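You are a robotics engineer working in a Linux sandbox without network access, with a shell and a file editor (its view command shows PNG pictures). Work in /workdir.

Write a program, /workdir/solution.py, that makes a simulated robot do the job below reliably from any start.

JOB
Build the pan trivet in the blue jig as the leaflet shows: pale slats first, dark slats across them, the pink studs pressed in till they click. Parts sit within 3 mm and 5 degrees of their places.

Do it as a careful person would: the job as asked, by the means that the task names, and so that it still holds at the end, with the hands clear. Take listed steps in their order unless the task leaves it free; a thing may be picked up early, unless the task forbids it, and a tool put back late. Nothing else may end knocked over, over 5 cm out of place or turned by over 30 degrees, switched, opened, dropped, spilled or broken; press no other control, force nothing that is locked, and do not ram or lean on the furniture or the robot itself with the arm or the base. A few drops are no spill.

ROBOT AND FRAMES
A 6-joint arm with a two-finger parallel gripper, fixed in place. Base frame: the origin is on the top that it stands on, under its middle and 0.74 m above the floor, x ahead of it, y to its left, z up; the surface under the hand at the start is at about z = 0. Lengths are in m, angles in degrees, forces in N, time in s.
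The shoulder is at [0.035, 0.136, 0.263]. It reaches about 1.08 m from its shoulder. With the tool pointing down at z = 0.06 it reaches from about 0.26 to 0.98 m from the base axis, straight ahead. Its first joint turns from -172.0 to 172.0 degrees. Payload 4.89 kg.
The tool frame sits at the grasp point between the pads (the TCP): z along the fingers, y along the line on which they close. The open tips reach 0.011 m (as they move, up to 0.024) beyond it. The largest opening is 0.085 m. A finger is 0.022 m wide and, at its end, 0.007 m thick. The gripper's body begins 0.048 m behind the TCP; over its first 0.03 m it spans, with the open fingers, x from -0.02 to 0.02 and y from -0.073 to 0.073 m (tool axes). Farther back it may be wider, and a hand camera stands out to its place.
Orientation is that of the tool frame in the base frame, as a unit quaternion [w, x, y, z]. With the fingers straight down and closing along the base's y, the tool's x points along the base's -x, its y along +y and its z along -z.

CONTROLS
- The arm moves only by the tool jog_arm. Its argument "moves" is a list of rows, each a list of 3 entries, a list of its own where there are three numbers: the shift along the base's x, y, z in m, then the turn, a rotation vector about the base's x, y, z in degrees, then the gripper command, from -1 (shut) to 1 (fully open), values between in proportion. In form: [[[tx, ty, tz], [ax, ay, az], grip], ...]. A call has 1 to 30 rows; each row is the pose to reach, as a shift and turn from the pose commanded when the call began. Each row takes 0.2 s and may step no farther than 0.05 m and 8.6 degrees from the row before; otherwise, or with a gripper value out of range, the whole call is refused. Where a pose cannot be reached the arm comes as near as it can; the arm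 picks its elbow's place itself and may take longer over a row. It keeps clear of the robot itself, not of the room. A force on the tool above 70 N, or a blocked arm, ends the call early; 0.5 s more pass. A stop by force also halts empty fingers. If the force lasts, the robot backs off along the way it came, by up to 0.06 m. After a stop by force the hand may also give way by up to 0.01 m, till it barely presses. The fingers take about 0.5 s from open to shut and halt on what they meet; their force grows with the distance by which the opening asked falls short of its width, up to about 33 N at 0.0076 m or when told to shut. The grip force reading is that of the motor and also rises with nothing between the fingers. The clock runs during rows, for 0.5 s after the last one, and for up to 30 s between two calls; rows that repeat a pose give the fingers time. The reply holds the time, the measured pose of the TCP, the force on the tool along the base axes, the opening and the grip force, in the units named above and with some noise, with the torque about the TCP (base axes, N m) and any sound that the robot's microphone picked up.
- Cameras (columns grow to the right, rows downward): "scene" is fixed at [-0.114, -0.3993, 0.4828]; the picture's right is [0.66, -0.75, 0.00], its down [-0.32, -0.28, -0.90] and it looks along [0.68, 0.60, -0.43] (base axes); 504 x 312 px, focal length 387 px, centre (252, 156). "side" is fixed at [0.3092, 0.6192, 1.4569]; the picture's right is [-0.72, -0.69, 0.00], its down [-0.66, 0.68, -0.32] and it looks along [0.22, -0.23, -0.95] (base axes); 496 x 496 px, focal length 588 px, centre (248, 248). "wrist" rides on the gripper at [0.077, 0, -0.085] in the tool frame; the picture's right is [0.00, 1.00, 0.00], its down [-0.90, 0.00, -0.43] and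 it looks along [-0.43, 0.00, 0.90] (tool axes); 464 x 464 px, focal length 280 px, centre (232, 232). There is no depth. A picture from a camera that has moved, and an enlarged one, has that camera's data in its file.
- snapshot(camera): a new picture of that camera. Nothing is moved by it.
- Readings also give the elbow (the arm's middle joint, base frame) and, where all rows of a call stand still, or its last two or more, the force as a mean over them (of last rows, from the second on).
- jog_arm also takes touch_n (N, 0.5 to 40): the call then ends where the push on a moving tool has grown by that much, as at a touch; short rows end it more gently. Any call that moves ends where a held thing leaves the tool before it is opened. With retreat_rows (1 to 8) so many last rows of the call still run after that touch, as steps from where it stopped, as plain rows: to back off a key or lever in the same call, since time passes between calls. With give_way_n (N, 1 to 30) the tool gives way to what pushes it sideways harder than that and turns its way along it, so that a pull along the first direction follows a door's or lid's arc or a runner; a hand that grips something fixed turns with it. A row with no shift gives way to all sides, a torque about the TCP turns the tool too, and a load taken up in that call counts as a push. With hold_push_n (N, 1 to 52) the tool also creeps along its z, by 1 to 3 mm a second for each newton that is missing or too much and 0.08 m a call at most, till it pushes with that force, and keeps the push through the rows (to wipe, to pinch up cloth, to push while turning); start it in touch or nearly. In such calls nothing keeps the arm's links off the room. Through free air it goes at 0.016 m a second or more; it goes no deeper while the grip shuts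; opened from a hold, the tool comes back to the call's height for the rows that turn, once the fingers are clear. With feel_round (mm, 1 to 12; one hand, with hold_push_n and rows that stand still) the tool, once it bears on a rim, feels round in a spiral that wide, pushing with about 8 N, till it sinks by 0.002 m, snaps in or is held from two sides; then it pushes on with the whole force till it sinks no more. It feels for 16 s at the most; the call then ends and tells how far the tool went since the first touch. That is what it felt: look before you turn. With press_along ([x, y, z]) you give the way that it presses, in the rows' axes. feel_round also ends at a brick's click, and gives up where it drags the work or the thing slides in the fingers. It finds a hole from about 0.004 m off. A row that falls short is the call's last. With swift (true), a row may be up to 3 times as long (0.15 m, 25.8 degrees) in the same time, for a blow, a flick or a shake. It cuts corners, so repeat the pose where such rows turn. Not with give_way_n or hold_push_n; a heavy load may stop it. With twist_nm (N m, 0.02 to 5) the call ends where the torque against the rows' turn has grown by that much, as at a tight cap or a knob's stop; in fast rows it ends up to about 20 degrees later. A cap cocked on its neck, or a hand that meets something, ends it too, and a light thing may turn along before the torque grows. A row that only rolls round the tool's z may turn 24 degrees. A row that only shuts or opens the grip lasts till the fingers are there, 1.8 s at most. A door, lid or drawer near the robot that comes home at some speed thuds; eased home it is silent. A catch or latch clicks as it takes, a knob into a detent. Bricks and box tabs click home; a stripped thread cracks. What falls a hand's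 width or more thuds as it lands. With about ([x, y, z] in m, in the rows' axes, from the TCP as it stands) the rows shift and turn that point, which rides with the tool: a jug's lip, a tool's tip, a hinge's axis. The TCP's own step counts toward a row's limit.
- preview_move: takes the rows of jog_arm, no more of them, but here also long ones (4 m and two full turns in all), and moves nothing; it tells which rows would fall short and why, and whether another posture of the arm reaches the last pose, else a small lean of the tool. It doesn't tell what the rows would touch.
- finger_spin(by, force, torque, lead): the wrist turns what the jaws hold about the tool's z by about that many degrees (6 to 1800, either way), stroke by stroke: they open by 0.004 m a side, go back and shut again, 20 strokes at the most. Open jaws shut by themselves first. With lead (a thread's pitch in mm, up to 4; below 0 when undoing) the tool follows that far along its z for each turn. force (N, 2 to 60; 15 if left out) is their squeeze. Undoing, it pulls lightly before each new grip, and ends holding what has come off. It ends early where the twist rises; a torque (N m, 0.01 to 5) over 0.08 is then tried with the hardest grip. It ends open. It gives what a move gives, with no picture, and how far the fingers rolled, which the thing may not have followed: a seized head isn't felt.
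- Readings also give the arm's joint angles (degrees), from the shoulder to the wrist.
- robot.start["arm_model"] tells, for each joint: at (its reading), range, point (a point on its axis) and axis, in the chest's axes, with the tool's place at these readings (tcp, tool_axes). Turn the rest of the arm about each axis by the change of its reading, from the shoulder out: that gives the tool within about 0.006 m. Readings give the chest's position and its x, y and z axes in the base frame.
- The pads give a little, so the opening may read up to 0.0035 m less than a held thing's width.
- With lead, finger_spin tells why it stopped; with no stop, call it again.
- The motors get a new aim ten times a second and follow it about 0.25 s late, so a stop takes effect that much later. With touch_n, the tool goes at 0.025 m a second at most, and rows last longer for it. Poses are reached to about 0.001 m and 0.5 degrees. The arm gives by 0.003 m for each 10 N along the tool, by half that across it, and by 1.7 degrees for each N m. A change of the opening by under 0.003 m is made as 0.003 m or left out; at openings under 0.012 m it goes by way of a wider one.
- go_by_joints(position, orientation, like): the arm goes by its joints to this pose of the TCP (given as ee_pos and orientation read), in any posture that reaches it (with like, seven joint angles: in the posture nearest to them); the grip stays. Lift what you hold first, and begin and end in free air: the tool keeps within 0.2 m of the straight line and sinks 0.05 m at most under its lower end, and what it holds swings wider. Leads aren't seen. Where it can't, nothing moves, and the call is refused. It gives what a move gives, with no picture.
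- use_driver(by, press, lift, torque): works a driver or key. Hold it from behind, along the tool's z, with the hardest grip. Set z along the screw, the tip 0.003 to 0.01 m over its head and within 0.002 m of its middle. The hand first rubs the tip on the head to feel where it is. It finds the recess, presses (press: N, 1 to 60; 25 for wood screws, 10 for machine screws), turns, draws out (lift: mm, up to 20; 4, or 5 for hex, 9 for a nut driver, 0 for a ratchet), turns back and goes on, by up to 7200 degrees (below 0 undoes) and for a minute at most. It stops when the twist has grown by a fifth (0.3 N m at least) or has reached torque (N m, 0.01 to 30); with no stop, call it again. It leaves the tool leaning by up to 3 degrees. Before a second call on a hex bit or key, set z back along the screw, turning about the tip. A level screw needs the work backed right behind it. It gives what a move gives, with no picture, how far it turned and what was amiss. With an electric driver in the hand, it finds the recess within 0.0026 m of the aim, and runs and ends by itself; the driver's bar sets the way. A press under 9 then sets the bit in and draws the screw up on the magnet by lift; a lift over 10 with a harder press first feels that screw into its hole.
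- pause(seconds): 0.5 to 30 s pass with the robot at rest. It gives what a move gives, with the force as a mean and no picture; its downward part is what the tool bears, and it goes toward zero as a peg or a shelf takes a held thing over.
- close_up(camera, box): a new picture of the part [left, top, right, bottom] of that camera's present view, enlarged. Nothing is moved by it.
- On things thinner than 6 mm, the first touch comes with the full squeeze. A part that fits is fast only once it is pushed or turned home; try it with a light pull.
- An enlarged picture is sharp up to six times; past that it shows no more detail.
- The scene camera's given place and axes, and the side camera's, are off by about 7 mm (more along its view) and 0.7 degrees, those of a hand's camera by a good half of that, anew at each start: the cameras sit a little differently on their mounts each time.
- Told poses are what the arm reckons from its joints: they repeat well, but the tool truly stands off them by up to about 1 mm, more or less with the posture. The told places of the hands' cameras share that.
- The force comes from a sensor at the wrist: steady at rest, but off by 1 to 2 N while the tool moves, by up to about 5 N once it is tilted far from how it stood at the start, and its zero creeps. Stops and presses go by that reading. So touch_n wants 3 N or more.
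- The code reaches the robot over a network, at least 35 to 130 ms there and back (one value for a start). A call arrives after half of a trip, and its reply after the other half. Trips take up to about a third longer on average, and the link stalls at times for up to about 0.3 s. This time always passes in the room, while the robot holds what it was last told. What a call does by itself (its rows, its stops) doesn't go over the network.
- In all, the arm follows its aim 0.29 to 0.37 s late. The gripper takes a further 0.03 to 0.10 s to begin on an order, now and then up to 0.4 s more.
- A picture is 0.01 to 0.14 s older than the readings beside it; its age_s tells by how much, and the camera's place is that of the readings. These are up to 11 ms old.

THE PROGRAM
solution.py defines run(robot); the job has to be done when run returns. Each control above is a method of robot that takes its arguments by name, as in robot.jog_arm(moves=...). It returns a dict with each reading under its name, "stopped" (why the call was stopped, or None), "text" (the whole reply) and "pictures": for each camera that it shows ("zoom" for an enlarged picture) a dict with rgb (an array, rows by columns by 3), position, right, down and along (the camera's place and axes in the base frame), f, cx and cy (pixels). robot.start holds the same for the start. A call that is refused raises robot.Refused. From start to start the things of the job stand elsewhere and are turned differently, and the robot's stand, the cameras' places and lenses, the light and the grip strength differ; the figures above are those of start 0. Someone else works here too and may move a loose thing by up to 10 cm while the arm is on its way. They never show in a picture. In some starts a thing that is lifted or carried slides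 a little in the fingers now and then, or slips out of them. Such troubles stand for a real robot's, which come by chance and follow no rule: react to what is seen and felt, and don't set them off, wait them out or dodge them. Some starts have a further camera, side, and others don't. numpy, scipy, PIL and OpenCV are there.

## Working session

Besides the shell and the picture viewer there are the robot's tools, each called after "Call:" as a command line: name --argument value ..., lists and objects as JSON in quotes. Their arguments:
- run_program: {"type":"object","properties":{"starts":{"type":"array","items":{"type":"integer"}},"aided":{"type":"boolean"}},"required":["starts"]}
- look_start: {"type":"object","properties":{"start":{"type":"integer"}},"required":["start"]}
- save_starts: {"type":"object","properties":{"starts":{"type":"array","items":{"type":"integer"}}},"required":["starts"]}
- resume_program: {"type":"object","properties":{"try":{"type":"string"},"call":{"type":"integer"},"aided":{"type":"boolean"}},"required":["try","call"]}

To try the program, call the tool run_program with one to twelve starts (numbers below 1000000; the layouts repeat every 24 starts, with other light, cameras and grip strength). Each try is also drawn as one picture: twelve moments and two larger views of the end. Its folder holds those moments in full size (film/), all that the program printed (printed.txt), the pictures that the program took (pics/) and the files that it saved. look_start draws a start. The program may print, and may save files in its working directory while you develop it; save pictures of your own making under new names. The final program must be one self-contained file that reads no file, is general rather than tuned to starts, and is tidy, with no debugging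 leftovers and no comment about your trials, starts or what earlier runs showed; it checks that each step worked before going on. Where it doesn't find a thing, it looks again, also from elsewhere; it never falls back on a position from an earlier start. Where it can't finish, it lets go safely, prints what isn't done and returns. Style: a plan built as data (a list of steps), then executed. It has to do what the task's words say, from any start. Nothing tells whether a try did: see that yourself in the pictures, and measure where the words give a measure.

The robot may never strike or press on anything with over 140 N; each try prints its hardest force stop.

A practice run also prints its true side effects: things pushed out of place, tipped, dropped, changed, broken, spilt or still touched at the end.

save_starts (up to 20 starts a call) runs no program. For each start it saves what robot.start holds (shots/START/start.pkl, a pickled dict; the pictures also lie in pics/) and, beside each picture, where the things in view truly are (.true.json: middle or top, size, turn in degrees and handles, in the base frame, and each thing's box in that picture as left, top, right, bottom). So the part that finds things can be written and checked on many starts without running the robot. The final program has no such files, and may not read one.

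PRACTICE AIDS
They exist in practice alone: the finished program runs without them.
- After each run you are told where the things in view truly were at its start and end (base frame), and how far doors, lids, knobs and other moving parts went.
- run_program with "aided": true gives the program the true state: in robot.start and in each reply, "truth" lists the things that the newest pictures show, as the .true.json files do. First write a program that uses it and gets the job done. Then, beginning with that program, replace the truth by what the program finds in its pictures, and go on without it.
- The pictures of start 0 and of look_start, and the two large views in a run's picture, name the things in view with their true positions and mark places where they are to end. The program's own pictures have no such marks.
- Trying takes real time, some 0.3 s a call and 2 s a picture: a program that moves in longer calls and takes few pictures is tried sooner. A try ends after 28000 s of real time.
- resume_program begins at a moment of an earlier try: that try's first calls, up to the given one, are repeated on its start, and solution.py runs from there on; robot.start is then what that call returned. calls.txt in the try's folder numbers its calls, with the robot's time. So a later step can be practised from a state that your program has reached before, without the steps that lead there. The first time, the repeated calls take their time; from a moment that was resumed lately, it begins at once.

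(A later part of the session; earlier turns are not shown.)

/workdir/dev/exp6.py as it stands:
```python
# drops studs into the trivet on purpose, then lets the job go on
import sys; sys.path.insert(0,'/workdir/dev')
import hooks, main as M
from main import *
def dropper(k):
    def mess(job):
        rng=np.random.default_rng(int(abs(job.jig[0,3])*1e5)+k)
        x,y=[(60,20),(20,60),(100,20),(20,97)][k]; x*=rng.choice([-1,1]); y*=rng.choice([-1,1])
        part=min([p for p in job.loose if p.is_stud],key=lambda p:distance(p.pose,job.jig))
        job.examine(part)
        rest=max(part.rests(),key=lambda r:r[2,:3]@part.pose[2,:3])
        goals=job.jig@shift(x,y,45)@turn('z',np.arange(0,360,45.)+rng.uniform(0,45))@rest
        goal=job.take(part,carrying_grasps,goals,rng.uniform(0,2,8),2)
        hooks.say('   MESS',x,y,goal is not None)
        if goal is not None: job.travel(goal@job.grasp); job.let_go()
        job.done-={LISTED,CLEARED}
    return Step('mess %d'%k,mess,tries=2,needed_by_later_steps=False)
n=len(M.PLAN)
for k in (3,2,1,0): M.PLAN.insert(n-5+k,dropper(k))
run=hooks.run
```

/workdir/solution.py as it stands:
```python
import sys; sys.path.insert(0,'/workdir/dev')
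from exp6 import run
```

```bash
cd /workdir; awk '/STEP mess 0/{f=1} f' runs/028_start9/trace.txt | grep -av '^    t[0-9]* \(grip\|touch\|rise\|put_down\|insert\)' | cut -c1-190 | head -120
```

```text
STEP mess 0 t492 real379 call 258
    track 53 settle_stud<examine_stud<examine pink 0 d [-0.  -0.   0.   0.  -0.  -0.4] q1.00 at [-260.1 -100.3   12. ]
    track 53 settle_stud<examine_stud<examine pink 0 d [ 0.2 -0.4 -0.3 -0.2  0.  -1.9] q0.93 at [-260.  -100.3   11.7]
    examined 54 ('pink', 0) [-260.  -100.3   11.7    0.    -0.2   28.8] z [ 0. -0.  1.] True True
    choose pink open 30 lean 0/0 camup -0.0 tip [-0.  0.  1.] t1.9
    track 55 take<carry_out<run pink 0 d [ 0.   0.1 -0.  -0.1  0.1 -1.2] q1.00 at [-260.  -100.2   11.6]
    choose pink open 30 lean 0/0 camup 0.0 tip [-0.  0.  1.] t2.3
    t512 take<carry_out<run err [-0.5  0.4  0.8] F [0.5 0.  0.4] w30.0  
   MESS 60 -20 True
STEP find the loose parts t522 real405 call 271
    parts [56, 57, 58, 59, 60] pi0(273,-198,7)0 pi0(-232,-259,7)0 pi0(60,-21,27)0 pi0(467,145,7)0
STEP clear the jig of stray studs t538 real416 call 282
    track 61 settle_stud<examine_stud<examine pink 0 d [ 0.  -0.  -0.   0.   0.   0.7] q1.00 at [ 59.8 -20.3  28. ]
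    examined 62 ('pink', 0) [  59.8  -20.3   28.   -62.6 -168.8    0. ] z [ 0. -0. -1.] True False
TROUBLE the part is not where it was call 286
STEP find the loose parts t548 real423 call 286
    parts [63, 64, 65, 66, 67] pi0(273,-198,7)0 pi0(-232,-259,7)0 pi0(60,-21,27)0 pi0(467,144,7)0
STEP clear the jig of stray studs t565 real434 call 297
    track 68 settle_stud<examine_stud<examine pink 0 d [ 0.  -0.  -0.   0.   0.  -0.3] q1.00 at [ 59.9 -20.2  28. ]
    track 68 settle_stud<examine_stud<examine pink 0 d [0. 0. 0. 0. 0. 0.] q0.00 at [ 59.8 -20.   44. ]
    examined 69 ('pink', 0) [  59.9  -20.    38.2   72.4 -162.6    1.4] z [ 0. -0. -1.] False True
    choose None pink [ 59.9 -20.   38.2]
    choose pink open 30 lean 0/2 camup -0.0 tip [-0.1  0.   2. ] t0.1
    track 70 take<set_aside<<genexpr> pink 0 d [-1.5  0.8  7.2  5.1  6.3 -4.5] q0.51 at [ 60.1 -18.7  31. ]
TROUBLE the part is not where it was call 303
STEP find the loose parts t582 real447 call 303
    parts [71, 72, 73, 74, 75] pi0(273,-198,7)0 pi0(60,-21,27)0 pi0(467,144,7)0 pi0(-232,-258,7)0
STEP clear the jig of stray studs t600 real459 call 314
    track 76 settle_stud<examine_stud<examine pink 0 d [ 0.  -0.  -0.   0.   0.  -0.5] q1.00 at [ 59.8 -20.2  28. ]
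    track 76 settle_stud<examine_stud<examine pink 0 d [0. 0. 0. 0. 0. 0.] q0.00 at [ 59.7 -20.1  44. ]
    examined 77 ('pink', 0) [  59.8  -20.1   37.2   87.8 -154.7    1.9] z [ 0. -0. -1.] False True
    choose None pink [ 59.8 -20.1  37.2]
    choose pink open 30 lean 0/2 camup -0.0 tip [-0.1  0.1  2. ] t0.1
    track 78 take<set_aside<<genexpr> pink 0 d [-1.1  0.2  6.2  0.2 -1.9 -5.4] q0.53 at [ 60.  -19.2  31. ]
TROUBLE the part is not where it was call 320
STEP find the loose parts t616 real472 call 320
    parts [79, 80, 81, 82, 83] pi0(273,-198,7)0 pi0(-232,-259,7)0 pi0(60,-21,27)0 pi0(468,144,7)0
STEP clear the jig of stray studs t635 real485 call 331
    track 84 settle_stud<examine_stud<examine pink 0 d [ 0.  -0.  -0.   0.   0.   0.7] q1.00 at [ 59.9 -20.3  28. ]
    track 84 settle_stud<examine_stud<examine pink 0 d [0. 0. 0. 0. 0. 0.] q0.00 at [ 59.8 -20.3  44. ]
    examined 85 ('pink', 0) [ 59.8 -20.3  37.9 179.6 -10.2   1.5] z [ 0.  0. -1.] False True
    choose None pink [ 59.8 -20.3  37.9]
    choose pink open 30 lean 0/1 camup -0.0 tip [-0.1 -0.3  2. ] t0.1
    track 86 take<set_aside<<genexpr> pink 0 d [ 0.3 -0.7  4.  15.7 -3.8  9.1] q0.41 at [ 60.3 -19.6  33.9]
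TROUBLE the part is not where it was call 337
STEP find the loose parts t651 real497 call 337
    parts [87, 88, 89, 90, 91] pi0(273,-198,7)0 pi0(-232,-259,7)0 pi0(60,-21,27)0 pi0(467,144,7)0
STEP clear the jig of stray studs t670 real509 call 348
    track 92 settle_stud<examine_stud<examine pink 0 d [ 0.  -0.  -0.   0.   0.  -0.1] q1.00 at [ 59.9 -20.4  28. ]
    examined 93 ('pink', 0) [  59.9  -20.4   28.   -68.2 -166.6   -0. ] z [ 0. -0. -1.] True False
TROUBLE the part is not where it was call 352
STEP find the loose parts t680 real515 call 352
    parts [94, 95, 96, 97, 98] pi0(273,-198,7)0 pi0(-232,-259,7)0 pi0(60,-21,27)0 pi0(467,144,7)0
STEP clear the jig of stray studs t697 real525 call 363
    track 99 settle_stud<examine_stud<examine pink 0 d [ 0.   0.  -0.   0.  -0.   0.4] q1.00 at [ 59.9 -20.2  28. ]
    track 99 settle_stud<examine_stud<examine pink 0 d [0. 0. 0. 0. 0. 0.] q0.00 at [ 59.9 -20.   44. ]
    examined 100 ('pink', 0) [  59.9  -20.1   38.    90.2 -153.     2.2] z [ 0. -0. -1.] False True
    choose None pink [ 59.9 -20.1  38. ]
    choose pink open 30 lean 0/3 camup -0.0 tip [-0.2  0.1  2. ] t0.1
    track 101 take<set_aside<<genexpr> pink 0 d [-1.   0.2  7.4 -0.3 -2.6  9.5] q0.53 at [ 60.1 -19.4  30.6]
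TROUBLE the part is not where it was call 369
STEP find the loose parts t713 real536 call 369
    parts [102, 103, 104, 105, 106] pi0(273,-198,7)0 pi0(-232,-258,7)0 pi0(60,-21,27)0 pi0(468,144,7)0
STEP clear the jig of stray studs t731 real547 call 380
    track 107 settle_stud<examine_stud<examine pink 0 d [ 0.  -0.  -0.  -0.   0.   0.1] q1.00 at [ 59.8 -20.   28. ]
    examined 108 ('pink', 0) [  59.8  -20.    28.   -69.7 -165.9   -0. ] z [ 0.  0. -1.] True False
TROUBLE the part is not where it was call 384
STEP find the loose parts t741 real554 call 384
    parts [109, 110, 111, 112, 113] pi0(59,-21,27)0 pi0(273,-198,7)0 pi0(-232,-259,7)0 pi0(467,144,7)0
STEP clear the jig of stray studs t758 real565 call 395
    track 114 settle_stud<examine_stud<examine pink 0 d [ 0.  -0.  -0.   0.   0.  -0.7] q1.00 at [ 60.  -20.2  28. ]
    track 114 settle_stud<examine_stud<examine pink 0 d [0. 0. 0. 0. 0. 0.] q0.00 at [ 59.8 -20.1  44. ]
    examined 115 ('pink', 0) [  59.9  -20.    36.4   93.1 -146.     6.5] z [ 0.1 -0.  -1. ] False True
    choose None pink [ 59.9 -20.   36.4]
    choose None pink [ 59.9 -20.   36.4]
    choose dark open 30 lean 0/0 camup -0.0 tip [-20.   0.   4.] t0.1
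    track 116 take<set_aside<dig_out dark 210 d [-0.3  0.5  0.  -0.  -0.   0.1] q0.75 at [39.5 -0.3 23. ]
    choose dark open 30 lean 0/0 camup 0.0 tip [-20.   0.   4.] t0.0
    t778 take<set_aside<dig_out err [-0.2  0.1  0.3] F [-0.1  0.1  0.3] w29.5  
    track 117 settle_stud<examine_stud<examine pink 0 d [-0.   0.  -0.  -0.   0.   0.2] q1.00 at [ 60.1 -20.3  28. ]
    track 117 settle_stud<examine_stud<examine pink 0 d [0. 0. 0. 0. 0. 0.] q0.00 at [ 60.3 -20.3  44. ]
    examined 118 ('pink', 0) [  60.3  -20.3   36.3   24.4 -172.     1.4] z [ 0.1 -0.  -1. ] False True
    choose None pink [ 60.3 -20.3  36.3]
    choose None pink [ 60.3 -20.3  36.3]
    choose dark open 30 lean 0/0 camup 0.0 tip [20.  0.  4.] t0.1
    track 119 take<set_aside<dig_out dark 130 d [ 0.1  0.6  0.  -0.  -0.1 -0. ] q0.82 at [79.4  0.1 23. ]
    choose dark open 30 lean 0/0 camup -0.0 tip [20.  0.  4.] t0.0
    t809 take<set_aside<dig_out err [-0.3  0.2  0.1] F [0.4 0.5 0.6] w30.0  
    track 120 settle_stud<examine_stud<examine pink 0 d [-0.  -0.  -0.  -0.  -0.   0.3] q0.99 at [ 59.7 -20.2  28. ]
    track 120 settle_stud<examine_stud<examine pink 0 d [0. 0. 0. 0. 0. 0.] q0.00 at [ 59.6 -20.3  44. ]
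    examined 121 ('pink', 0) [  59.6  -20.3   37.7 -174.9  -39.5   -4.2] z [ 0.  0. -1.] False True
    choose pink open 30 lean 23/22 camup 0.4 tip [ 1.9 -4.5  3.2] t3.3
    track 122 take<set_aside<<genexpr> pink 0 d [ 0.3  0.1  6.  -3.1 -2.3 -0.3] q1.00 at [ 60.2 -20.1  31.7]
    choose pink open 30 lean 37/35 camup -0.6 tip [-2.3  5.6  1.2] t1.8
    track 123 take<set_aside<<genexpr> pink 0 d [-0.  0.  0.  0.  0. -0.] q0.00 at [ 60.2 -20.1  31.7]
TROUBLE the part is not where it was call 433
STEP find the loose parts t842 real628 call 433
    parts [124, 125, 126, 127, 128] da210(0,-180,11)0 da130(200,60,11)0 pi0(273,-198,7)0 pi0(-232,-259,7)0 pi0(60,-179,27)0 pi0(60,-21,27)0 pi0(468,144,7)0
STEP clear the jig of stray studs t862 real641 call 445
    track 129 settle_stud<examine_stud<examine pink 0 d [ 0.   0.  -0.  -0.  -0.  -0.1] q1.00 at [ 59.8 -20.3  28. ]
    track 129 settle_stud<examine_stud<examine pink 0 d [-0.   0.1 -0.7  0.  -0.3 -0.5] q0.83 at [ 59.8 -20.3  28.7]
    examined 130 ('pink', 0) [ 59.8 -20.3  28.7 161.3 -79.5   0.5] z [ 0. -0. -1.] True True
    choose pink open 30 lean 0/0 camup -0.0 tip [-0.  0.  8.] t1.8
    track 131 take<set_aside<<genexpr> pink 0 d [ 0.3 -0.2  0.  -0.1 -0.1 -0.9] q0.87 at [ 60.1 -20.4  28.7]
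    choose pink open 30 lean 0/0 camup -0.0 tip [-0. -0.  8.] t1.8
    t885 take<set_aside<<genexpr> err [ 0.7  0.1 -1. ] F [ 1.  -0.3  0.1] w30.0  
STEP lay the long dark slat at (40, 0) t898 real669 call 460
    examined 133 ('dark', 210) [   0.5 -180.2   10.8    0.1    0.5 -179.8] z [-0. -0.  1.] True True
    choose dark open 30 lean 0/0 camup 0.0 tip [-20.   0.   4.] t0.0
    track 134 take<fetch<lay_slat dark 210 d [-0.1  0.1  0.   0.   0.  -0. ] q0.96 at [   0.6 -180.3   10.8]
    choose dark open 30 lean 0/0 camup 0.0 tip [-20.   0.   4.] t0.0
    t915 take<fetch<lay_slat err [-0.2 -0.1  0.5] F [ 0.3 -0.1  0.3] w30.4  
    track 135 look_in_hand<insert<lay_slat dark 210 d [-0.1  0.3 -0.1 -0.1 -0.3 -0.1] q0.76 at [39.3 -0.1 59.7]
STEP find the loose parts t939 real702 call 480
    parts [136, 137, 138, 139, 140] da130(200,60,11)0 pi0(-202,21,7)0 pi0(40,-60,39)0 pi0(273,-198,7)0 pi0(467,144,7)0 pi0(-232,-258,7)0
STEP clear the jig of stray studs t962 real715 call 492
    track 141 settle_stud<examine_stud<examine pink 0 d [-0.2  0.4  0.  -0.   0.  -0.5] q1.00 at [ 39.7 -60.1  34. ]
    track 141 settle_stud<examine_stud<examine pink 0 d [ 0.  -0.4  0.2  0.  -0.2  1. ] q1.00 at [ 39.7 -60.1  34.2]
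    examined 142 ('pink', 0) [ 39.7 -60.1  34.2   0.3  -0.1 140.8] z [0. 0. 1.] True True
STEP lay the short dark slat at (80, 0) t972 real721 call 496
```

```bash
cd /workdir; ls; ls dev dev/src; wc -l dev/src/*; cat solution.py; cat dev/exp6.py; cat dev/hooks.py
```

```text
dev
pics
runs
shots
solution.py
start0
dev:
__pycache__
a.png
b.png
bh.pkl
bh.py
build.sh
cal.pkl
e1.py
ed.py
ends.py
exp.py
exp4.py
exp5.py
exp6.py
fitjig0.py
fitjig1.py
fitjig2.py
gaps.py
glare.py
glare2.py
h.pkl
hooks.py
inh.py
insp.py
insp2.py
kin0.py
lib0.py
m_scene0.png
m_scene1.png
m_side0.png
m_side1.png
m_wrist0.png
m_wrist1.png
main.py
maps.py
meas.py
meas2.py
mem.py
mont.py
off1.py
off2.py
off3.py
off4.py
off5.py
off6.py
old_main.py
prevan.py
px.pkl
sheet.py
show.py
src
src_v1
st.py
sum.sh
surv.py
t.py
t15.py
tr.py
vis0.py
x22.pkl

dev/src:
a_geom.py
b_arm.py
c_parts.py
d_vision.py
e_grasp.py
f_job.py
g_plan.py
  150 dev/src/a_geom.py
  181 dev/src/b_arm.py
  114 dev/src/c_parts.py
  453 dev/src/d_vision.py
  109 dev/src/e_grasp.py
  620 dev/src/f_job.py
   62 dev/src/g_plan.py
 1689 total
import sys; sys.path.insert(0,'/workdir/dev')
from exp6 import run
# drops studs into the trivet on purpose, then lets the job go on
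import sys; sys.path.insert(0,'/workdir/dev')
import hooks, main as M
from main import *
def dropper(k):
    def mess(job):
        rng=np.random.default_rng(int(abs(job.jig[0,3])*1e5)+k)
        x,y=[(60,20),(20,60),(100,20),(20,97)][k]; x*=rng.choice([-1,1]); y*=rng.choice([-1,1])
        part=min([p for p in job.loose if p.is_stud],key=lambda p:distance(p.pose,job.jig))
        job.examine(part)
        rest=max(part.rests(),key=lambda r:r[2,:3]@part.pose[2,:3])
        goals=job.jig@shift(x,y,45)@turn('z',np.arange(0,360,45.)+rng.uniform(0,45))@rest
        goal=job.take(part,carrying_grasps,goals,rng.uniform(0,2,8),2)
        hooks.say('   MESS',x,y,goal is not None)
        if goal is not None: job.travel(goal@job.grasp); job.let_go()
        job.done-={LISTED,CLEARED}
    return Step('mess %d'%k,mess,tries=2,needed_by_later_steps=False)
n=len(M.PLAN)
for k in (3,2,1,0): M.PLAN.insert(n-5+k,dropper(k))
run=hooks.run
# development hooks: logs pictures, fits and calls
import pickle,time,sys,traceback
import main as M
from main import *
np.set_printoptions(precision=1,suppress=True,linewidth=200)
LOG=[]; OUT=None; T0=time.time()
def say(*a): print(*a,file=OUT,flush=True)
def six(T): return np.r_[T[:3,3]*1000,np.degrees(rotation_vector(T[:3,:3]))]
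def who(n=2): 
    f=sys._getframe(n); o=[]
    while f and len(o)<3:
        if f.f_code.co_filename.endswith('main.py') and f.f_code.co_name not in('follow','straight','<lambda>'): o.append(f.f_code.co_name)
        f=f.f_back
    return '<'.join(o)
JOB=[None]
RESUME=None
def install():
    global OUT; OUT=open('trace.txt','w')
    J=M.Job; init=J.__init__
    def i2(s,*a):
        JOB[0]=s
        if not RESUME: return init(s,*a)
        run,call=RESUME; d=pickle.loads(pickle.load(open(f'/workdir/runs/{run}/states.pkl','rb'))[call]); CALLS[0]=call
        arm=M.Arm.__new__(M.Arm); arm.__dict__.update(d['arm'],robot=a[0]); s.__dict__.update(d,robot=a[0],arm=arm)
    J.__init__=i2
    vi=M.View.__init__
    def v2(s,eye,pic,p,w):
        vi(s,eye,pic,p,w); s.idx=len(LOG); LOG.append(dict(tag=who(),pic=pic,p=np.array(p),w=w,fits=[],truth=TRUTH[0]))
    M.View.__init__=v2
    tr=M.track
    def t2(views,part,*a,**k):
        P,q=tr(views,part,*a,**k); w=who()
        for v in views: LOG[v.idx]['fits'].append((part.colour,part.size,part.pose.copy(),P,q,w))
        if 'list_parts' not in w and not w.startswith(('locate_','inspect')): say('    track',views[0].idx,w,part.colour,part.size,'d',six(inv(part.pose)@P),'q%.2f'%q,'at',(inv(JOB[0].jig)@P)[:3,3]*1000)
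        return P,q
    M.track=t2
    lh=J.look_in_hand
    def lh2(s):
        lh(s)
        if TRUTH[0] and s.held.is_stud:
            P=s.arm.pose@inv(s.grasp); mid=place(P,np.array([0,0,.001])); T=[t for t in TRUTH[0] if 'stud' in t['name']]
            if T:
                t=min(T,key=lambda t:length(np.array(t['centre'])-mid)); R=s.jig[:3,:3]
                o='      TRUE-est stud (jig axes) %s tilt %s toolx %s'%((np.array(t['centre'])-mid)@R*1000,t.get('tilt'),s.arm.pose[:3,2]@R)
                D=[t for t in TRUTH[0] if 'long dark' in t['name']]
                for seat,p in s.built.items():
                    if seat.kind==('dark',210) and abs(place(inv(s.jig),mid)[0]*1000-seat.x)<10 and D:
                        t=min(D,key=lambda t:length(np.array(t['centre'])-p.pose[:3,3])); o+=' slat %s'%((np.array(t['centre'])-p.pose[:3,3])@R*1000)
                say(o)
    J.look_in_hand=lh2
    fo=M.Arm.follow
    def f2(s,poses,**kw):
        r=fo(s,poses,**kw); w=who()
        if r or kw or w.startswith('grip') or 'heard' in s.reply['text'] or w.startswith('rise<fit_stud'):
            say('    t%.0f'%s.reply['time_s'],w,'err',(s.pose-poses[-1])[:3,3]*1000,'F',np.array(s.reply['force']),'w%.1f'%s.width,(r or '')[:70],s.reply['text'].partition('heard:')[2].partition('\n')[0])
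        return r
    M.Arm.follow=f2
    ch=J.choose
    def c2(s,part,*a,**k):
        t=time.time(); p=ch(s,part,*a,**k)
        if p is None: say('    choose None',part.colour,(inv(s.jig)@part.pose)[:3,3]*1000)
        else: say('    choose',part.colour,'open',p.opening,'lean %.0f/%.0f'%(np.degrees(np.arccos(np.clip(-p.tool[2,2],-1,1))),np.degrees(np.arccos(np.clip(-(p.goal@p.grasp)[2,2],-1,1)))),'camup %.1f'%p.tool[2,0],'tip',place(p.grasp,np.array([0,0,.0237]))*1000,'t%.1f'%(time.time()-t))
        return p
    J.choose=c2
    lp=J.list_parts
    def l2(s,views):
        lp(s,views); say('    parts',[v.idx for v in views],' '.join('%s%d(%.0f,%.0f,%.0f)%d'%(p.colour[:2],p.size,*((inv(s.jig)@p.pose)[:3,3]*1000),p.sure) for p in s.loose))
    J.list_parts=l2
    tv=J.travel
    def tv2(s,goal):
        try: tv(s,goal)
        except M.Trouble as e:
            say('    TRAVEL',e,'goal',six(goal),'is',six(s.arm.pose),'ang %.1f'%angle(goal,s.arm.pose),'q',solve_arm(goal[None])[0][0],s.arm.reply['text'][:900].replace('\n',' | ')); raise
    J.travel=tv2
    def wrapex(ex):
        def ex2(s,p):
            r=ex(s,p); say('    examined',len(LOG)-1,p.kind,six(inv(s.jig)@p.pose),'z',p.pose[2,:3],p.sure,r); return r
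        return ex2
    J.examine_stud=wrapex(J.examine_stud); J.examine_slat=wrapex(J.examine_slat)
    ins=J.inspect
    def in2(s):
        try: ins(s)
        finally: say('    inspect',len(LOG)-1,' '.join('%s(%.1f,%.1f)%.2f'%(c[:2],*(inv(P0)@P)[:2,3]*1000,q) for c,_,P0,P,q,w in LOG[-1]['fits']))
    J.inspect=in2
    co=M.Step.carry_out
    def co2(st,job):
        say('STEP',st.name,'t%.0f real%.0f'%(job.arm.reply['time_s'],time.time()-T0),'call',CALLS[0])
        d=dict(job.__dict__); d.pop('robot'); d['views']=[]; d['arm']={k:v for k,v in job.arm.__dict__.items() if k!='robot'}; d['lens']={k:(v if k!='rgb' else v*0) for k,v in d['lens'].items()}
        STATES[CALLS[0]]=pickle.dumps(d)
        try: co(st,job)
        except Exception as e: say('TROUBLE',e,'call',CALLS[0]); raise
    M.Step.carry_out=co2
CALLS=[0]; TRUTH=[None]; STATES={}
class Count:
    def __init__(s,r): s.r=r
    def __getattr__(s,n):
        a=getattr(s.r,n)
        if n in('jog_arm','snapshot','close_up','pause','preview_move'):
            def f(**k):
                CALLS[0]+=1; r=a(**k); TRUTH[0]=r.get('truth'); return r
            return f
        return a
def run(robot):
    install()
    try: M.run(Count(robot))
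    finally:
        j=JOB[0]; say('END t%.0f real%.0f'%(j.arm.reply['time_s'],time.time()-T0),'mount',six(inv(CAMERA)@j.eye.mount))
        pickle.dump(STATES,open('states.pkl','wb')); pickle.dump(LOG,open('log.pkl','wb')); pickle.dump(dict(jig=j.jig,mount=j.eye.mount,tint=j.eye.tint,room=(j.room.frames,j.room.halves),tall=(j.tall.frames,j.tall.halves)),open('state.pkl','wb'))
```

```bash
cd /workdir; cat dev/src/a_geom.py dev/src/b_arm.py dev/src/c_parts.py
```

```text
"""Builds the pan trivet in its jig: pale slats, dark slats across them, then the studs.

The job is a list of steps (PLAN). Everything is found with the wrist camera, whose mounting
error is first measured on the jig. Poses are 4 x 4 matrices in the base frame, in metres;
the sizes of the parts and of the hand are written in millimetres.
"""
import itertools
from collections import Counter
from dataclasses import dataclass, field, replace
from typing import Callable

import cv2
import numpy as np
from scipy.optimize import least_squares
from scipy.sparse.csgraph import dijkstra
from scipy.spatial.transform import Rotation

MM = 0.001
UP = np.array([0.0, 0.0, 1.0])
DOWN = np.diag([-1.0, 1.0, -1.0, 1.0])


class Trouble(Exception):
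    """A step did not work; the message says what was seen or felt."""


# ---------------------------------------------------------------- geometry

def shift(x=0.0, y=0.0, z=0.0):
    """Translation(s) by so many millimetres."""
    offset = np.stack(np.broadcast_arrays(x, y, z), -1) * MM
    return frame(np.eye(3), offset)


def turn(axis, degrees):
    """Rotation(s) about the axis 'x', 'y' or 'z'."""
    return frame(rotation(np.radians(degrees)[..., None] * np.eye(3)["xyz".index(axis)]), np.zeros(3))


def rotation(vector):
    vector = np.asarray(vector, float)
    return Rotation.from_rotvec(vector.reshape(-1, 3)).as_matrix().reshape(vector.shape + (3,))


def rotation_vector(matrix):
    return Rotation.from_matrix(matrix.reshape(-1, 3, 3)).as_rotvec().reshape(matrix.shape[:-1])


def frame(axes, origin):
    pose = np.zeros(np.broadcast_shapes(np.shape(axes)[:-2], np.shape(origin)[:-1]) + (4, 4))
    pose[..., :3, :3], pose[..., :3, 3], pose[..., 3, 3] = axes, origin, 1.0
    return pose


def nudge(six):
    """A small motion given as three shifts (mm) and a rotation vector (degrees)."""
    return frame(rotation(np.radians(six[3:])), np.asarray(six[:3]) * MM)


def moved(pose, offset):
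    return frame(pose[..., :3, :3], pose[..., :3, 3] + offset)


def place(pose, points):
    return points @ pose[:3, :3].T + pose[:3, 3]


def heading(pose):
    return np.degrees(np.arctan2(pose[..., 1, 0], pose[..., 0, 0]))


def length(vector):
    return np.linalg.norm(vector, axis=-1)


def unit(vector):
    return vector / (length(vector)[..., None] + 1e-12)


def dot(a, b):
    return (a * b).sum(-1)


def wrap(degrees):
    return (degrees + 180.0) % 360.0 - 180.0


def distance(a, b):
    return length(a[..., :3, 3] - b[..., :3, 3])


def angle(a, b):
    return np.degrees(np.arccos(np.clip(((a[..., :3, :3] * b[..., :3, :3]).sum((-1, -2)) - 1) / 2, -1, 1)))


def grid(*axes):
    """Every combination of the values, as one flat array for each argument."""
    return [a.ravel().astype(float) for a in np.meshgrid(*axes, indexing="ij")]


inv = np.linalg.inv


@dataclass
class Boxes:
    """Oriented boxes: frames (..., n, 4, 4) at their middles and half sizes (n, 3)."""
    frames: np.ndarray
    halves: np.ndarray

    @staticmethod
    def of(*spans):
        """From rows of (x0, x1, y0, y1, z0, z1) in millimetres."""
        spans = np.array(spans, float).reshape(-1, 3, 2)
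        return Boxes(shift(*spans.mean(2).T), np.abs(spans[..., 1] - spans[..., 0]) * MM / 2)

    def at(self, pose):
        return Boxes(pose[..., None, :, :] @ self.frames, self.halves)

    def grown(self, millimetres):
        return Boxes(self.frames, self.halves + millimetres * MM)

    def __add__(self, other):
        return Boxes(np.concatenate([self.frames, other.frames], -3), np.concatenate([self.halves, other.halves]))

    def corners(self):
        signs = np.array(list(itertools.product((-1, 1), repeat=3)))
        return np.array([place(f, signs * h) for f, h in zip(self.frames, self.halves)])

    def extents(self):
        return (np.abs(self.frames[..., :3, :3]) @ self.halves[..., None])[..., 0]

    def gap(self, fixed, cap=0.03):
        """For each of the m placings (m, n, 4, 4): the least gap to the fixed boxes, at most cap."""
        if len(self.frames) > 500:
            return np.concatenate([Boxes(half, self.halves).gap(fixed, cap) for half in np.array_split(self.frames, 2)])
        apart = np.abs(self.frames[:, :, None, :3, 3] - fixed.frames[:, :3, 3])
        m, i, j = np.nonzero((apart - self.extents()[:, :, None] - fixed.extents()).max(-1) < cap)
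        one, two, a, b = self.frames[m, i], fixed.frames[j], self.halves[i], fixed.halves[j]
        r = one[:, :3, :3].swapaxes(1, 2) @ two[:, :3, :3]
        t = np.einsum("nji,nj->ni", one[:, :3, :3], two[:, :3, 3] - one[:, :3, 3])
        q, u, v = np.abs(r), [1, 2, 0], [2, 0, 1]
        own = np.abs(t) - a - np.einsum("nij,nj->ni", q, b)
        other = np.abs(np.einsum("ni,nij->nj", t, r)) - b - np.einsum("ni,nij->nj", a, q)
        crossed = (np.abs(t[:, v, None] * r[:, u] - t[:, u, None] * r[:, v])
                   - a[:, u, None] * q[:, v] - a[:, v, None] * q[:, u]
                   - b[:, None, u] * q[:, :, v] - b[:, None, v] * q[:, :, u])
        crossed = np.where(q < 0.999, crossed / np.sqrt(np.maximum(1 - r * r, 1e-6)), -1.0)
        gaps = np.full(len(self.frames), cap)
        np.minimum.at(gaps, m, np.hstack([own, other, crossed.reshape(-1, 9)]).max(1))
        return gaps


# ---------------------------------------------------------------- the arm

SHOULDER = np.array([0.06, 0.0, 0.263])
UPPER_ARM, FOREARM, SIDE_STEP, WRIST_STEP, TOOL_LENGTH = 0.425, 0.392, 0.134, 0.1, 0.2421
JOINT_LIMITS = np.array([[-104, 160], [-25, 105], [12, 157], [-58, 265], [22, 158], [-171, 171]])
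POLE = Boxes.of((-120, -62, -203, -145, 60, 1000))
STAND = Boxes.of((-120, 155, -210, 140, 60, 100), (-20, 140, -50, 50, 0, 340), (10, 110, -80, 80, 0, 340)) + POLE
FULL_OPENING = 85.0


def fingertip(opening):
    """How far the fingers reach beyond the TCP at this opening (mm)."""
    return np.interp(opening, [0, 20, 40, 60, 85], [23.7, 23.7, 22.5, 19.5, 11.0])


def hand_boxes(opening):
    """The hand in the tool frame, the two pads first; the parts far from the fingertips are padded."""
    half, tip, wide = opening / 2, fingertip(opening), 62 + opening / 7
    finger = ((11, half, half + 7, -14, tip), (8, half, half + 14, -14, tip - 7),
              (20, min(half, 15), half + 14, -50, -15), (14, half, half + 32, -45, -16))
    return Boxes.of(*[(-x, x, s * y0, s * y1, z0, z1) for x, y0, y1, z0, z1 in finger for s in (-1, 1)],
                    (-20, 20, -half - 14, half + 14, -95, -46), (-15, 15, -wide, wide, -105, -42),
                    (-41, 41, -41, 41, -150, -80), (-57, -32, -19, 19, -125, -77), (32, 102, -18, 18, -120, -77))


def solve_arm(poses):
    """Joint angles (n, 6), whether each pose is in reach, and boxes round the arm's links."""
    tool = poses[:, :3, 2]
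    wrist = poses[:, :3, 3] - TOOL_LENGTH * tool - SHOULDER
    radius = length(wrist[:, :2])
    q1 = np.arctan2(wrist[:, 1], wrist[:, 0]) - np.arcsin(np.minimum(SIDE_STEP / radius, 1))
    out = np.stack([np.cos(q1), np.sin(q1), 0 * q1], 1)
    side = np.cross(UP, out)
    q5 = np.arccos(np.clip(dot(tool, side), -1, 1))
    step = unit(np.cross(tool, side))
    a, b = dot(wrist - WRIST_STEP * step, out), (wrist - WRIST_STEP * step)[:, 2]
    bend = (a * a + b * b - UPPER_ARM ** 2 - FOREARM ** 2) / (2 * UPPER_ARM * FOREARM)
    q3 = np.arccos(np.clip(bend, -1, 1))
    q2 = np.arctan2(a, b) - np.arctan2(FOREARM * np.sin(q3), UPPER_ARM + FOREARM * np.cos(q3))
    q4 = q2 + q3 + np.pi / 2 - np.arctan2(dot(step, out), step[:, 2])
    q6 = np.arctan2(-dot(poses[:, :3, 0], np.cross(tool, step)), -dot(poses[:, :3, 0], step))
    joints = np.degrees(np.stack([q1, q2, q3, q4, q5, q6], 1))
    in_reach = ((joints > JOINT_LIMITS[:, 0]) & (joints < JOINT_LIMITS[:, 1])).all(1) & (radius > SIDE_STEP + 0.03)
    upper = np.sin(q2)[:, None] * out + np.cos(q2)[:, None] * UP
    elbow = SHOULDER + UPPER_ARM * upper
    end = SHOULDER + a[:, None] * out + b[:, None] * UP
    links = [(elbow - 0.2 * upper + SIDE_STEP * side, upper, side, (0.29, 0.08, 0.075)),
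             ((elbow + end) / 2, unit(end - elbow), side, (0.25, 0.06, 0.06)),
             (end + 0.06 * side, side, step, (0.125, 0.065, 0.055)),
             (SHOULDER + wrist + 0.025 * tool, tool, step, (0.09, 0.06, 0.05))]
    frames = [frame(np.stack([x, y, np.cross(x, y)], -1), middle) for middle, x, y, _ in links]
    return joints, in_reach, Boxes(np.stack(frames, 1), np.array([link[3] for link in links]))


def clearance(poses, tool, obstacles):
    """The least gap of the tool's boxes and the arm's links at each pose; -1 where out of reach."""
    _, in_reach, links = solve_arm(poses)
    gaps = np.full(len(poses), -1.0)
    if in_reach.any():
        hand = tool.at(poses[in_reach])
        links = Boxes(links.frames[in_reach], links.halves)
        wrist = Boxes(links.frames[:, 2:], links.halves[2:])
        gaps[in_reach] = np.minimum((hand + links).gap(obstacles + POLE), (hand + wrist).gap(STAND.grown(8)))
    return gaps


def lean_and_spin(pose):
    """Splits an orientation into a lean away from straight down and a spin about the vertical."""
    axis = np.cross(-UP, pose[:3, 2])
    lean = unit(axis) * np.arctan2(length(axis), -pose[2, 2])
    return lean, heading(rotation(-lean) @ pose[:3, :3] @ DOWN[:3, :3])


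def line(start, goal, step=0.04, swing=7.5):
    """Poses along the straight way to the goal, spinning the way that the last joint allows."""
    (lean0, spin0), (lean1, spin1) = lean_and_spin(start), lean_and_spin(goal)
    change = np.diff(solve_arm(np.array([start, goal]))[0], axis=0)[0]
    spin = change[0] - change[5] + wrap(spin1 - spin0 - change[0] + change[5])
    turning = abs(spin) + np.degrees(length(lean1 - lean0))
    count = int(np.ceil(max(distance(start, goal) / step, turning / swing, 1)))
    t = np.arange(1, count + 1)[:, None] / count
    axes = rotation(lean0 + t * (lean1 - lean0)) @ (turn("z", spin0 + t[:, 0] * spin) @ DOWN)[:, :3, :3]
    return frame(axes, start[:3, 3] + t * (goal[:3, 3] - start[:3, 3]))


def route(start, goal, tool, obstacles, random):
    """Waypoints of a short free way between two poses, or None."""
    ends = np.array([start, goal])
    room = clearance(ends, tool, obstacles)
    count = 150
    between = start[:3, 3] + random.uniform(0, 1, (count, 1)) * (goal[:3, 3] - start[:3, 3])
    between += random.uniform([-0.2, -0.2, 0.0], [0.2, 0.2, 0.25], (count, 3)) * random.uniform(0.2, 1, (count, 1))
    halfway = line(start, goal, swing=3)
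    upright = turn("z", np.array([lean_and_spin(p)[1] for p in halfway])) @ DOWN
    turned = np.concatenate([halfway, upright])
    vias = np.concatenate([moved(ends, h * UP) for h in (0.03, 0.07, 0.14, 0.25)]
                          + [frame(turned[random.integers(len(turned), size=count), :3, :3], between)])
    nodes = np.concatenate([ends, vias[clearance(vias, tool, obstacles) > 0.02][:45]])
    joints = solve_arm(nodes)[0]
    cost = distance(nodes[:, None], nodes) + 0.001 * np.abs(joints[:, None] - joints).max(-1) + 0.02

    def is_free(i, j):
        poses = line(nodes[i], nodes[j], 0.012, 4)
        needed = np.full(len(poses), 0.015)
        for end, gap in zip(ends, room):
            needed = np.minimum(needed, min(gap - MM, 0.008) + 0.1 * distance(poses, end) if gap > -1 else
                                np.where(distance(poses, end) < 0.03, -2, 1))
        steps = np.diff(solve_arm(np.concatenate([nodes[[i]], poses]))[0], axis=0)
        return np.abs(steps).max() < 14 and (clearance(poses, tool, obstacles) > needed).all()

    free = set()
    for _ in range(250):
        total, before = dijkstra(cost, indices=0, return_predecessors=True)
        if not np.isfinite(total[1]):
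            break
        way = [1]
        while way[0] != 0:
            way.insert(0, before[way[0]])
        for leg in zip(way, way[1:]):
            if leg not in free and not is_free(*leg):
                cost[leg] = np.inf
                break
            free.add(leg)
        else:
            return nodes[way[1:]]
    return None


class Arm:
    """Moves the robot and keeps its latest readings."""

    def __init__(self, robot):
        self.robot = robot
        self.opening = FULL_OPENING
        self.clicks = 0
        self.note(robot.start)
        self.aim = self.pose[:3, :3]

    def note(self, reply):
        self.reply = reply
        w, x, y, z = reply["orientation"]
        self.pose = frame(Rotation.from_quat([x, y, z, w]).as_matrix(), np.array(reply["ee_pos"]))
        self.width = reply["gripper_width"] / MM
        heard = reply["text"].partition("heard:")[2].partition("\n")[0]
        self.clicks += "snap" in heard or "click" in heard

    def rows(self, poses):
        """The rows for these poses. The arm aims on a millimetre grid, so it shifts by whole ones."""
        shifts = np.round(poses[:, :3, 3] - self.pose[:3, 3], 3)
        turns = np.degrees(rotation_vector(poses[:, :3, :3] @ self.aim.T))
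        grip = float(np.clip(2 * self.opening / FULL_OPENING - 1, -1, 1))
        return [[s.tolist(), t.tolist(), grip] for s, t in zip(shifts, turns)]

    def follow(self, poses, **options):
        """Runs through the poses; returns why the arm stopped early, or None."""
        swept = np.cumsum(angle(np.concatenate([self.pose[None], poses[:-1]]), poses))
        count = min(29, np.searchsorted(swept, 170))
        rows = self.rows(poses[:count])
        self.note(self.robot.jog_arm(moves=rows + rows[-1:], **options))
        self.aim = poses[len(rows) - 1, :3, :3]
        if angle(self.aim, self.pose) > 0.8 or "now the measured one" in self.reply["text"]:
            self.aim = self.pose[:3, :3]
        if self.reply["stopped"] or count >= len(poses):
            return self.reply["stopped"]
        return self.follow(poses[count:], **options)

    def straight(self, goal, step=0.04, **options):
        return self.follow(line(self.aimed(), goal, step), **options)

    def aimed(self):
        """The tool's pose with the orientation that it was last told."""
        return frame(self.aim, self.pose[:3, 3])

    def grip(self, opening):
        self.opening = opening
        self.follow(self.aimed()[None])

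    def rise(self, millimetres, step=0.02):
        return self.straight(moved(self.aimed(), millimetres * MM * UP), step)


# ---------------------------------------------------------------- the parts (millimetres)

PLATE, RACK = (240, 210, 12), (148, 25, 12)
PLATE_ROUNDING, LUG_TOP, RACK_HOLES = 1.75, 18, (-50, 0, 50)
LONG, SHORT, SLAT_WIDTH, SLAT_HEIGHT = 210, 130, 16, 22
PITCH, NOTCH = 40, 16.5
TRIVET_TOP = PLATE[2] + SLAT_HEIGHT
SLAT_LEVELS = (11, 22, 33, 44)
HEAD_RADIUS, HEAD_HEIGHT, PIN_RADIUS, PIN_LENGTH = 7.5, 10, 3.5, 8
SHEET_WIDTH, SHEET_HEIGHT, SHEET_LEAN = 420, 297, 27


@dataclass(eq=False)
class Part:
    """A slat's frame is at its middle, x along it, z up as it lies in the trivet. A stud's is under
    the middle of its head, z from the pin to the head. `sure` tells that it is known how the part lies."""
    colour: str
    size: int
    pose: np.ndarray
    sure: bool = False

    @property
    def is_stud(self):
        return self.colour == "pink"

    @property
    def kind(self):
        return self.colour, self.size

    def at(self, pose):
        return replace(self, pose=pose)

    def body(self):
        if self.is_stud:
            r, p = HEAD_RADIUS, PIN_RADIUS
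            return Boxes.of((-r, r, -r, r, 0, HEAD_HEIGHT), (-p, p, -p, p, -PIN_LENGTH, 0))
        return block((self.size, SLAT_WIDTH, SLAT_HEIGHT), -SLAT_HEIGHT / 2)

    def boxes(self):
        return self.body().at(self.pose)

    def rests(self):
        """The poses in which it can be left on a table, the usual one first."""
        if self.is_stud:
            return [shift(z=HEAD_RADIUS) @ turn("y", -90.0), shift(z=PIN_LENGTH), shift(z=HEAD_HEIGHT) @ turn("x", 180.0)]
        return [shift(z=(SLAT_WIDTH if roll % 180 else SLAT_HEIGHT) / 2) @ turn("x", roll) for roll in (0, 90, 180, 270)]


def boxes_of(parts):
    return sum((part.boxes() for part in parts), Boxes.of())


def block(size, bottom=0):
    x, y, z = size
    return Boxes.of((-x / 2, x / 2, -y / 2, y / 2, bottom, bottom + z))


def jig_boxes():
    """The plate, and on each half of it the row of lugs, the slats' end stops and the bolts."""
    stops = [(size / 2, size / 2 + 11, y - 8, y + 8, 0, LUG_TOP)
             for size, y in ((LONG, 0), (LONG, 40), (LONG, -40), (SHORT, 80), (SHORT, -80))]
    half = Boxes.of((12, 28, -99, 99, 0, LUG_TOP), *stops, (-111, 111, 84, 96, 0, PLATE[2] + 2.5))
    return block(PLATE) + half + half.at(turn("z", 180.0))


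def notches(size):
    count = (size - SLAT_WIDTH) // 2 // PITCH
    return PITCH * np.arange(-count, count + 1)


def slat_solid(part):
    """A slat as its unbroken half and its teeth."""
    x, y, z = part.size / 2, SLAT_WIDTH / 2, SLAT_HEIGHT / 2 * (1 if part.colour == "pale" else -1)
    cuts = np.r_[-x, (notches(part.size)[:, None] + np.array([-1, 1]) * (NOTCH / 2 + 0.7)).ravel(), x]
    return Boxes.of((-x, x, -y, y, -z, 0), *[(a, b, -y, y, 0, z) for a, b in cuts.reshape(-1, 2)])


def slat_edges(part):
    """Points on a slat's edges: (points, the edges' directions, the normals of the two faces)."""
    x, y, z = part.size / 2, SLAT_WIDTH / 2, SLAT_HEIGHT / 2
    teeth = [(n + dx * (NOTCH / 2 + bevel), height) for n in notches(part.size)
             for dx, bevel, height in ((-1, 0.7, z), (-1, 0, 0), (1, 0, 0), (1, 0.7, z))]
    outline = np.array([(x, -z), (-x, -z), (-x, z), *teeth, (x, z)])
    if part.colour == "dark":
        outline = -outline
    corners = np.insert(outline, 1, 0, axis=1)
    runs = np.roll(corners, -1, 0) - corners
    across = np.array([0.0, 1.0, 0.0])
    normals = unit(np.cross(runs, across))
    rows = []
    for corner, run, normal, before in zip(corners, runs, normals, np.roll(normals, 1, 0)):
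        rows += [(corner + across * t, across, normal, before) for t in np.linspace(2 - y, y - 2, 7)]
        for t, side in itertools.product(np.arange(2, length(run) - 1.5, 3), (-1, 1)):
            rows.append((corner + unit(run) * t + side * y * across, unit(run), normal, side * across))
    points, directions, one, other = np.array(rows).swapaxes(0, 1)
    return points * MM, directions, one, other


def stud_outlines():
    """Points on the rims of the stud's head and of its pin; each of the two is convex."""
    a = np.linspace(0, 2 * np.pi, 48, endpoint=False)
    rims = (((HEAD_RADIUS, 0), (HEAD_RADIUS, HEAD_HEIGHT - 1.2), (HEAD_RADIUS - 1.2, HEAD_HEIGHT)),
            ((PIN_RADIUS, 0), (PIN_RADIUS, 1 - PIN_LENGTH), (PIN_RADIUS - 1, -PIN_LENGTH)))
    return np.array([np.concatenate([np.c_[r * np.cos(a), r * np.sin(a), 0 * a + z] for r, z in body])
                     for body in rims]) * MM


def leaflet_boxes(foot):
    """The leaning sheet and the stand behind it, from the frame at the middle of its lower edge."""
    half = SHEET_WIDTH / 2
    sheet = Boxes.of((-half, half, 0, 70, 0, SHEET_HEIGHT)).at(turn("x", -SHEET_LEAN))
    return (sheet + Boxes.of((-half, half, 70, 135, 0, 135), (-half, half, 135, 200, 0, 265))).at(foot)
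```

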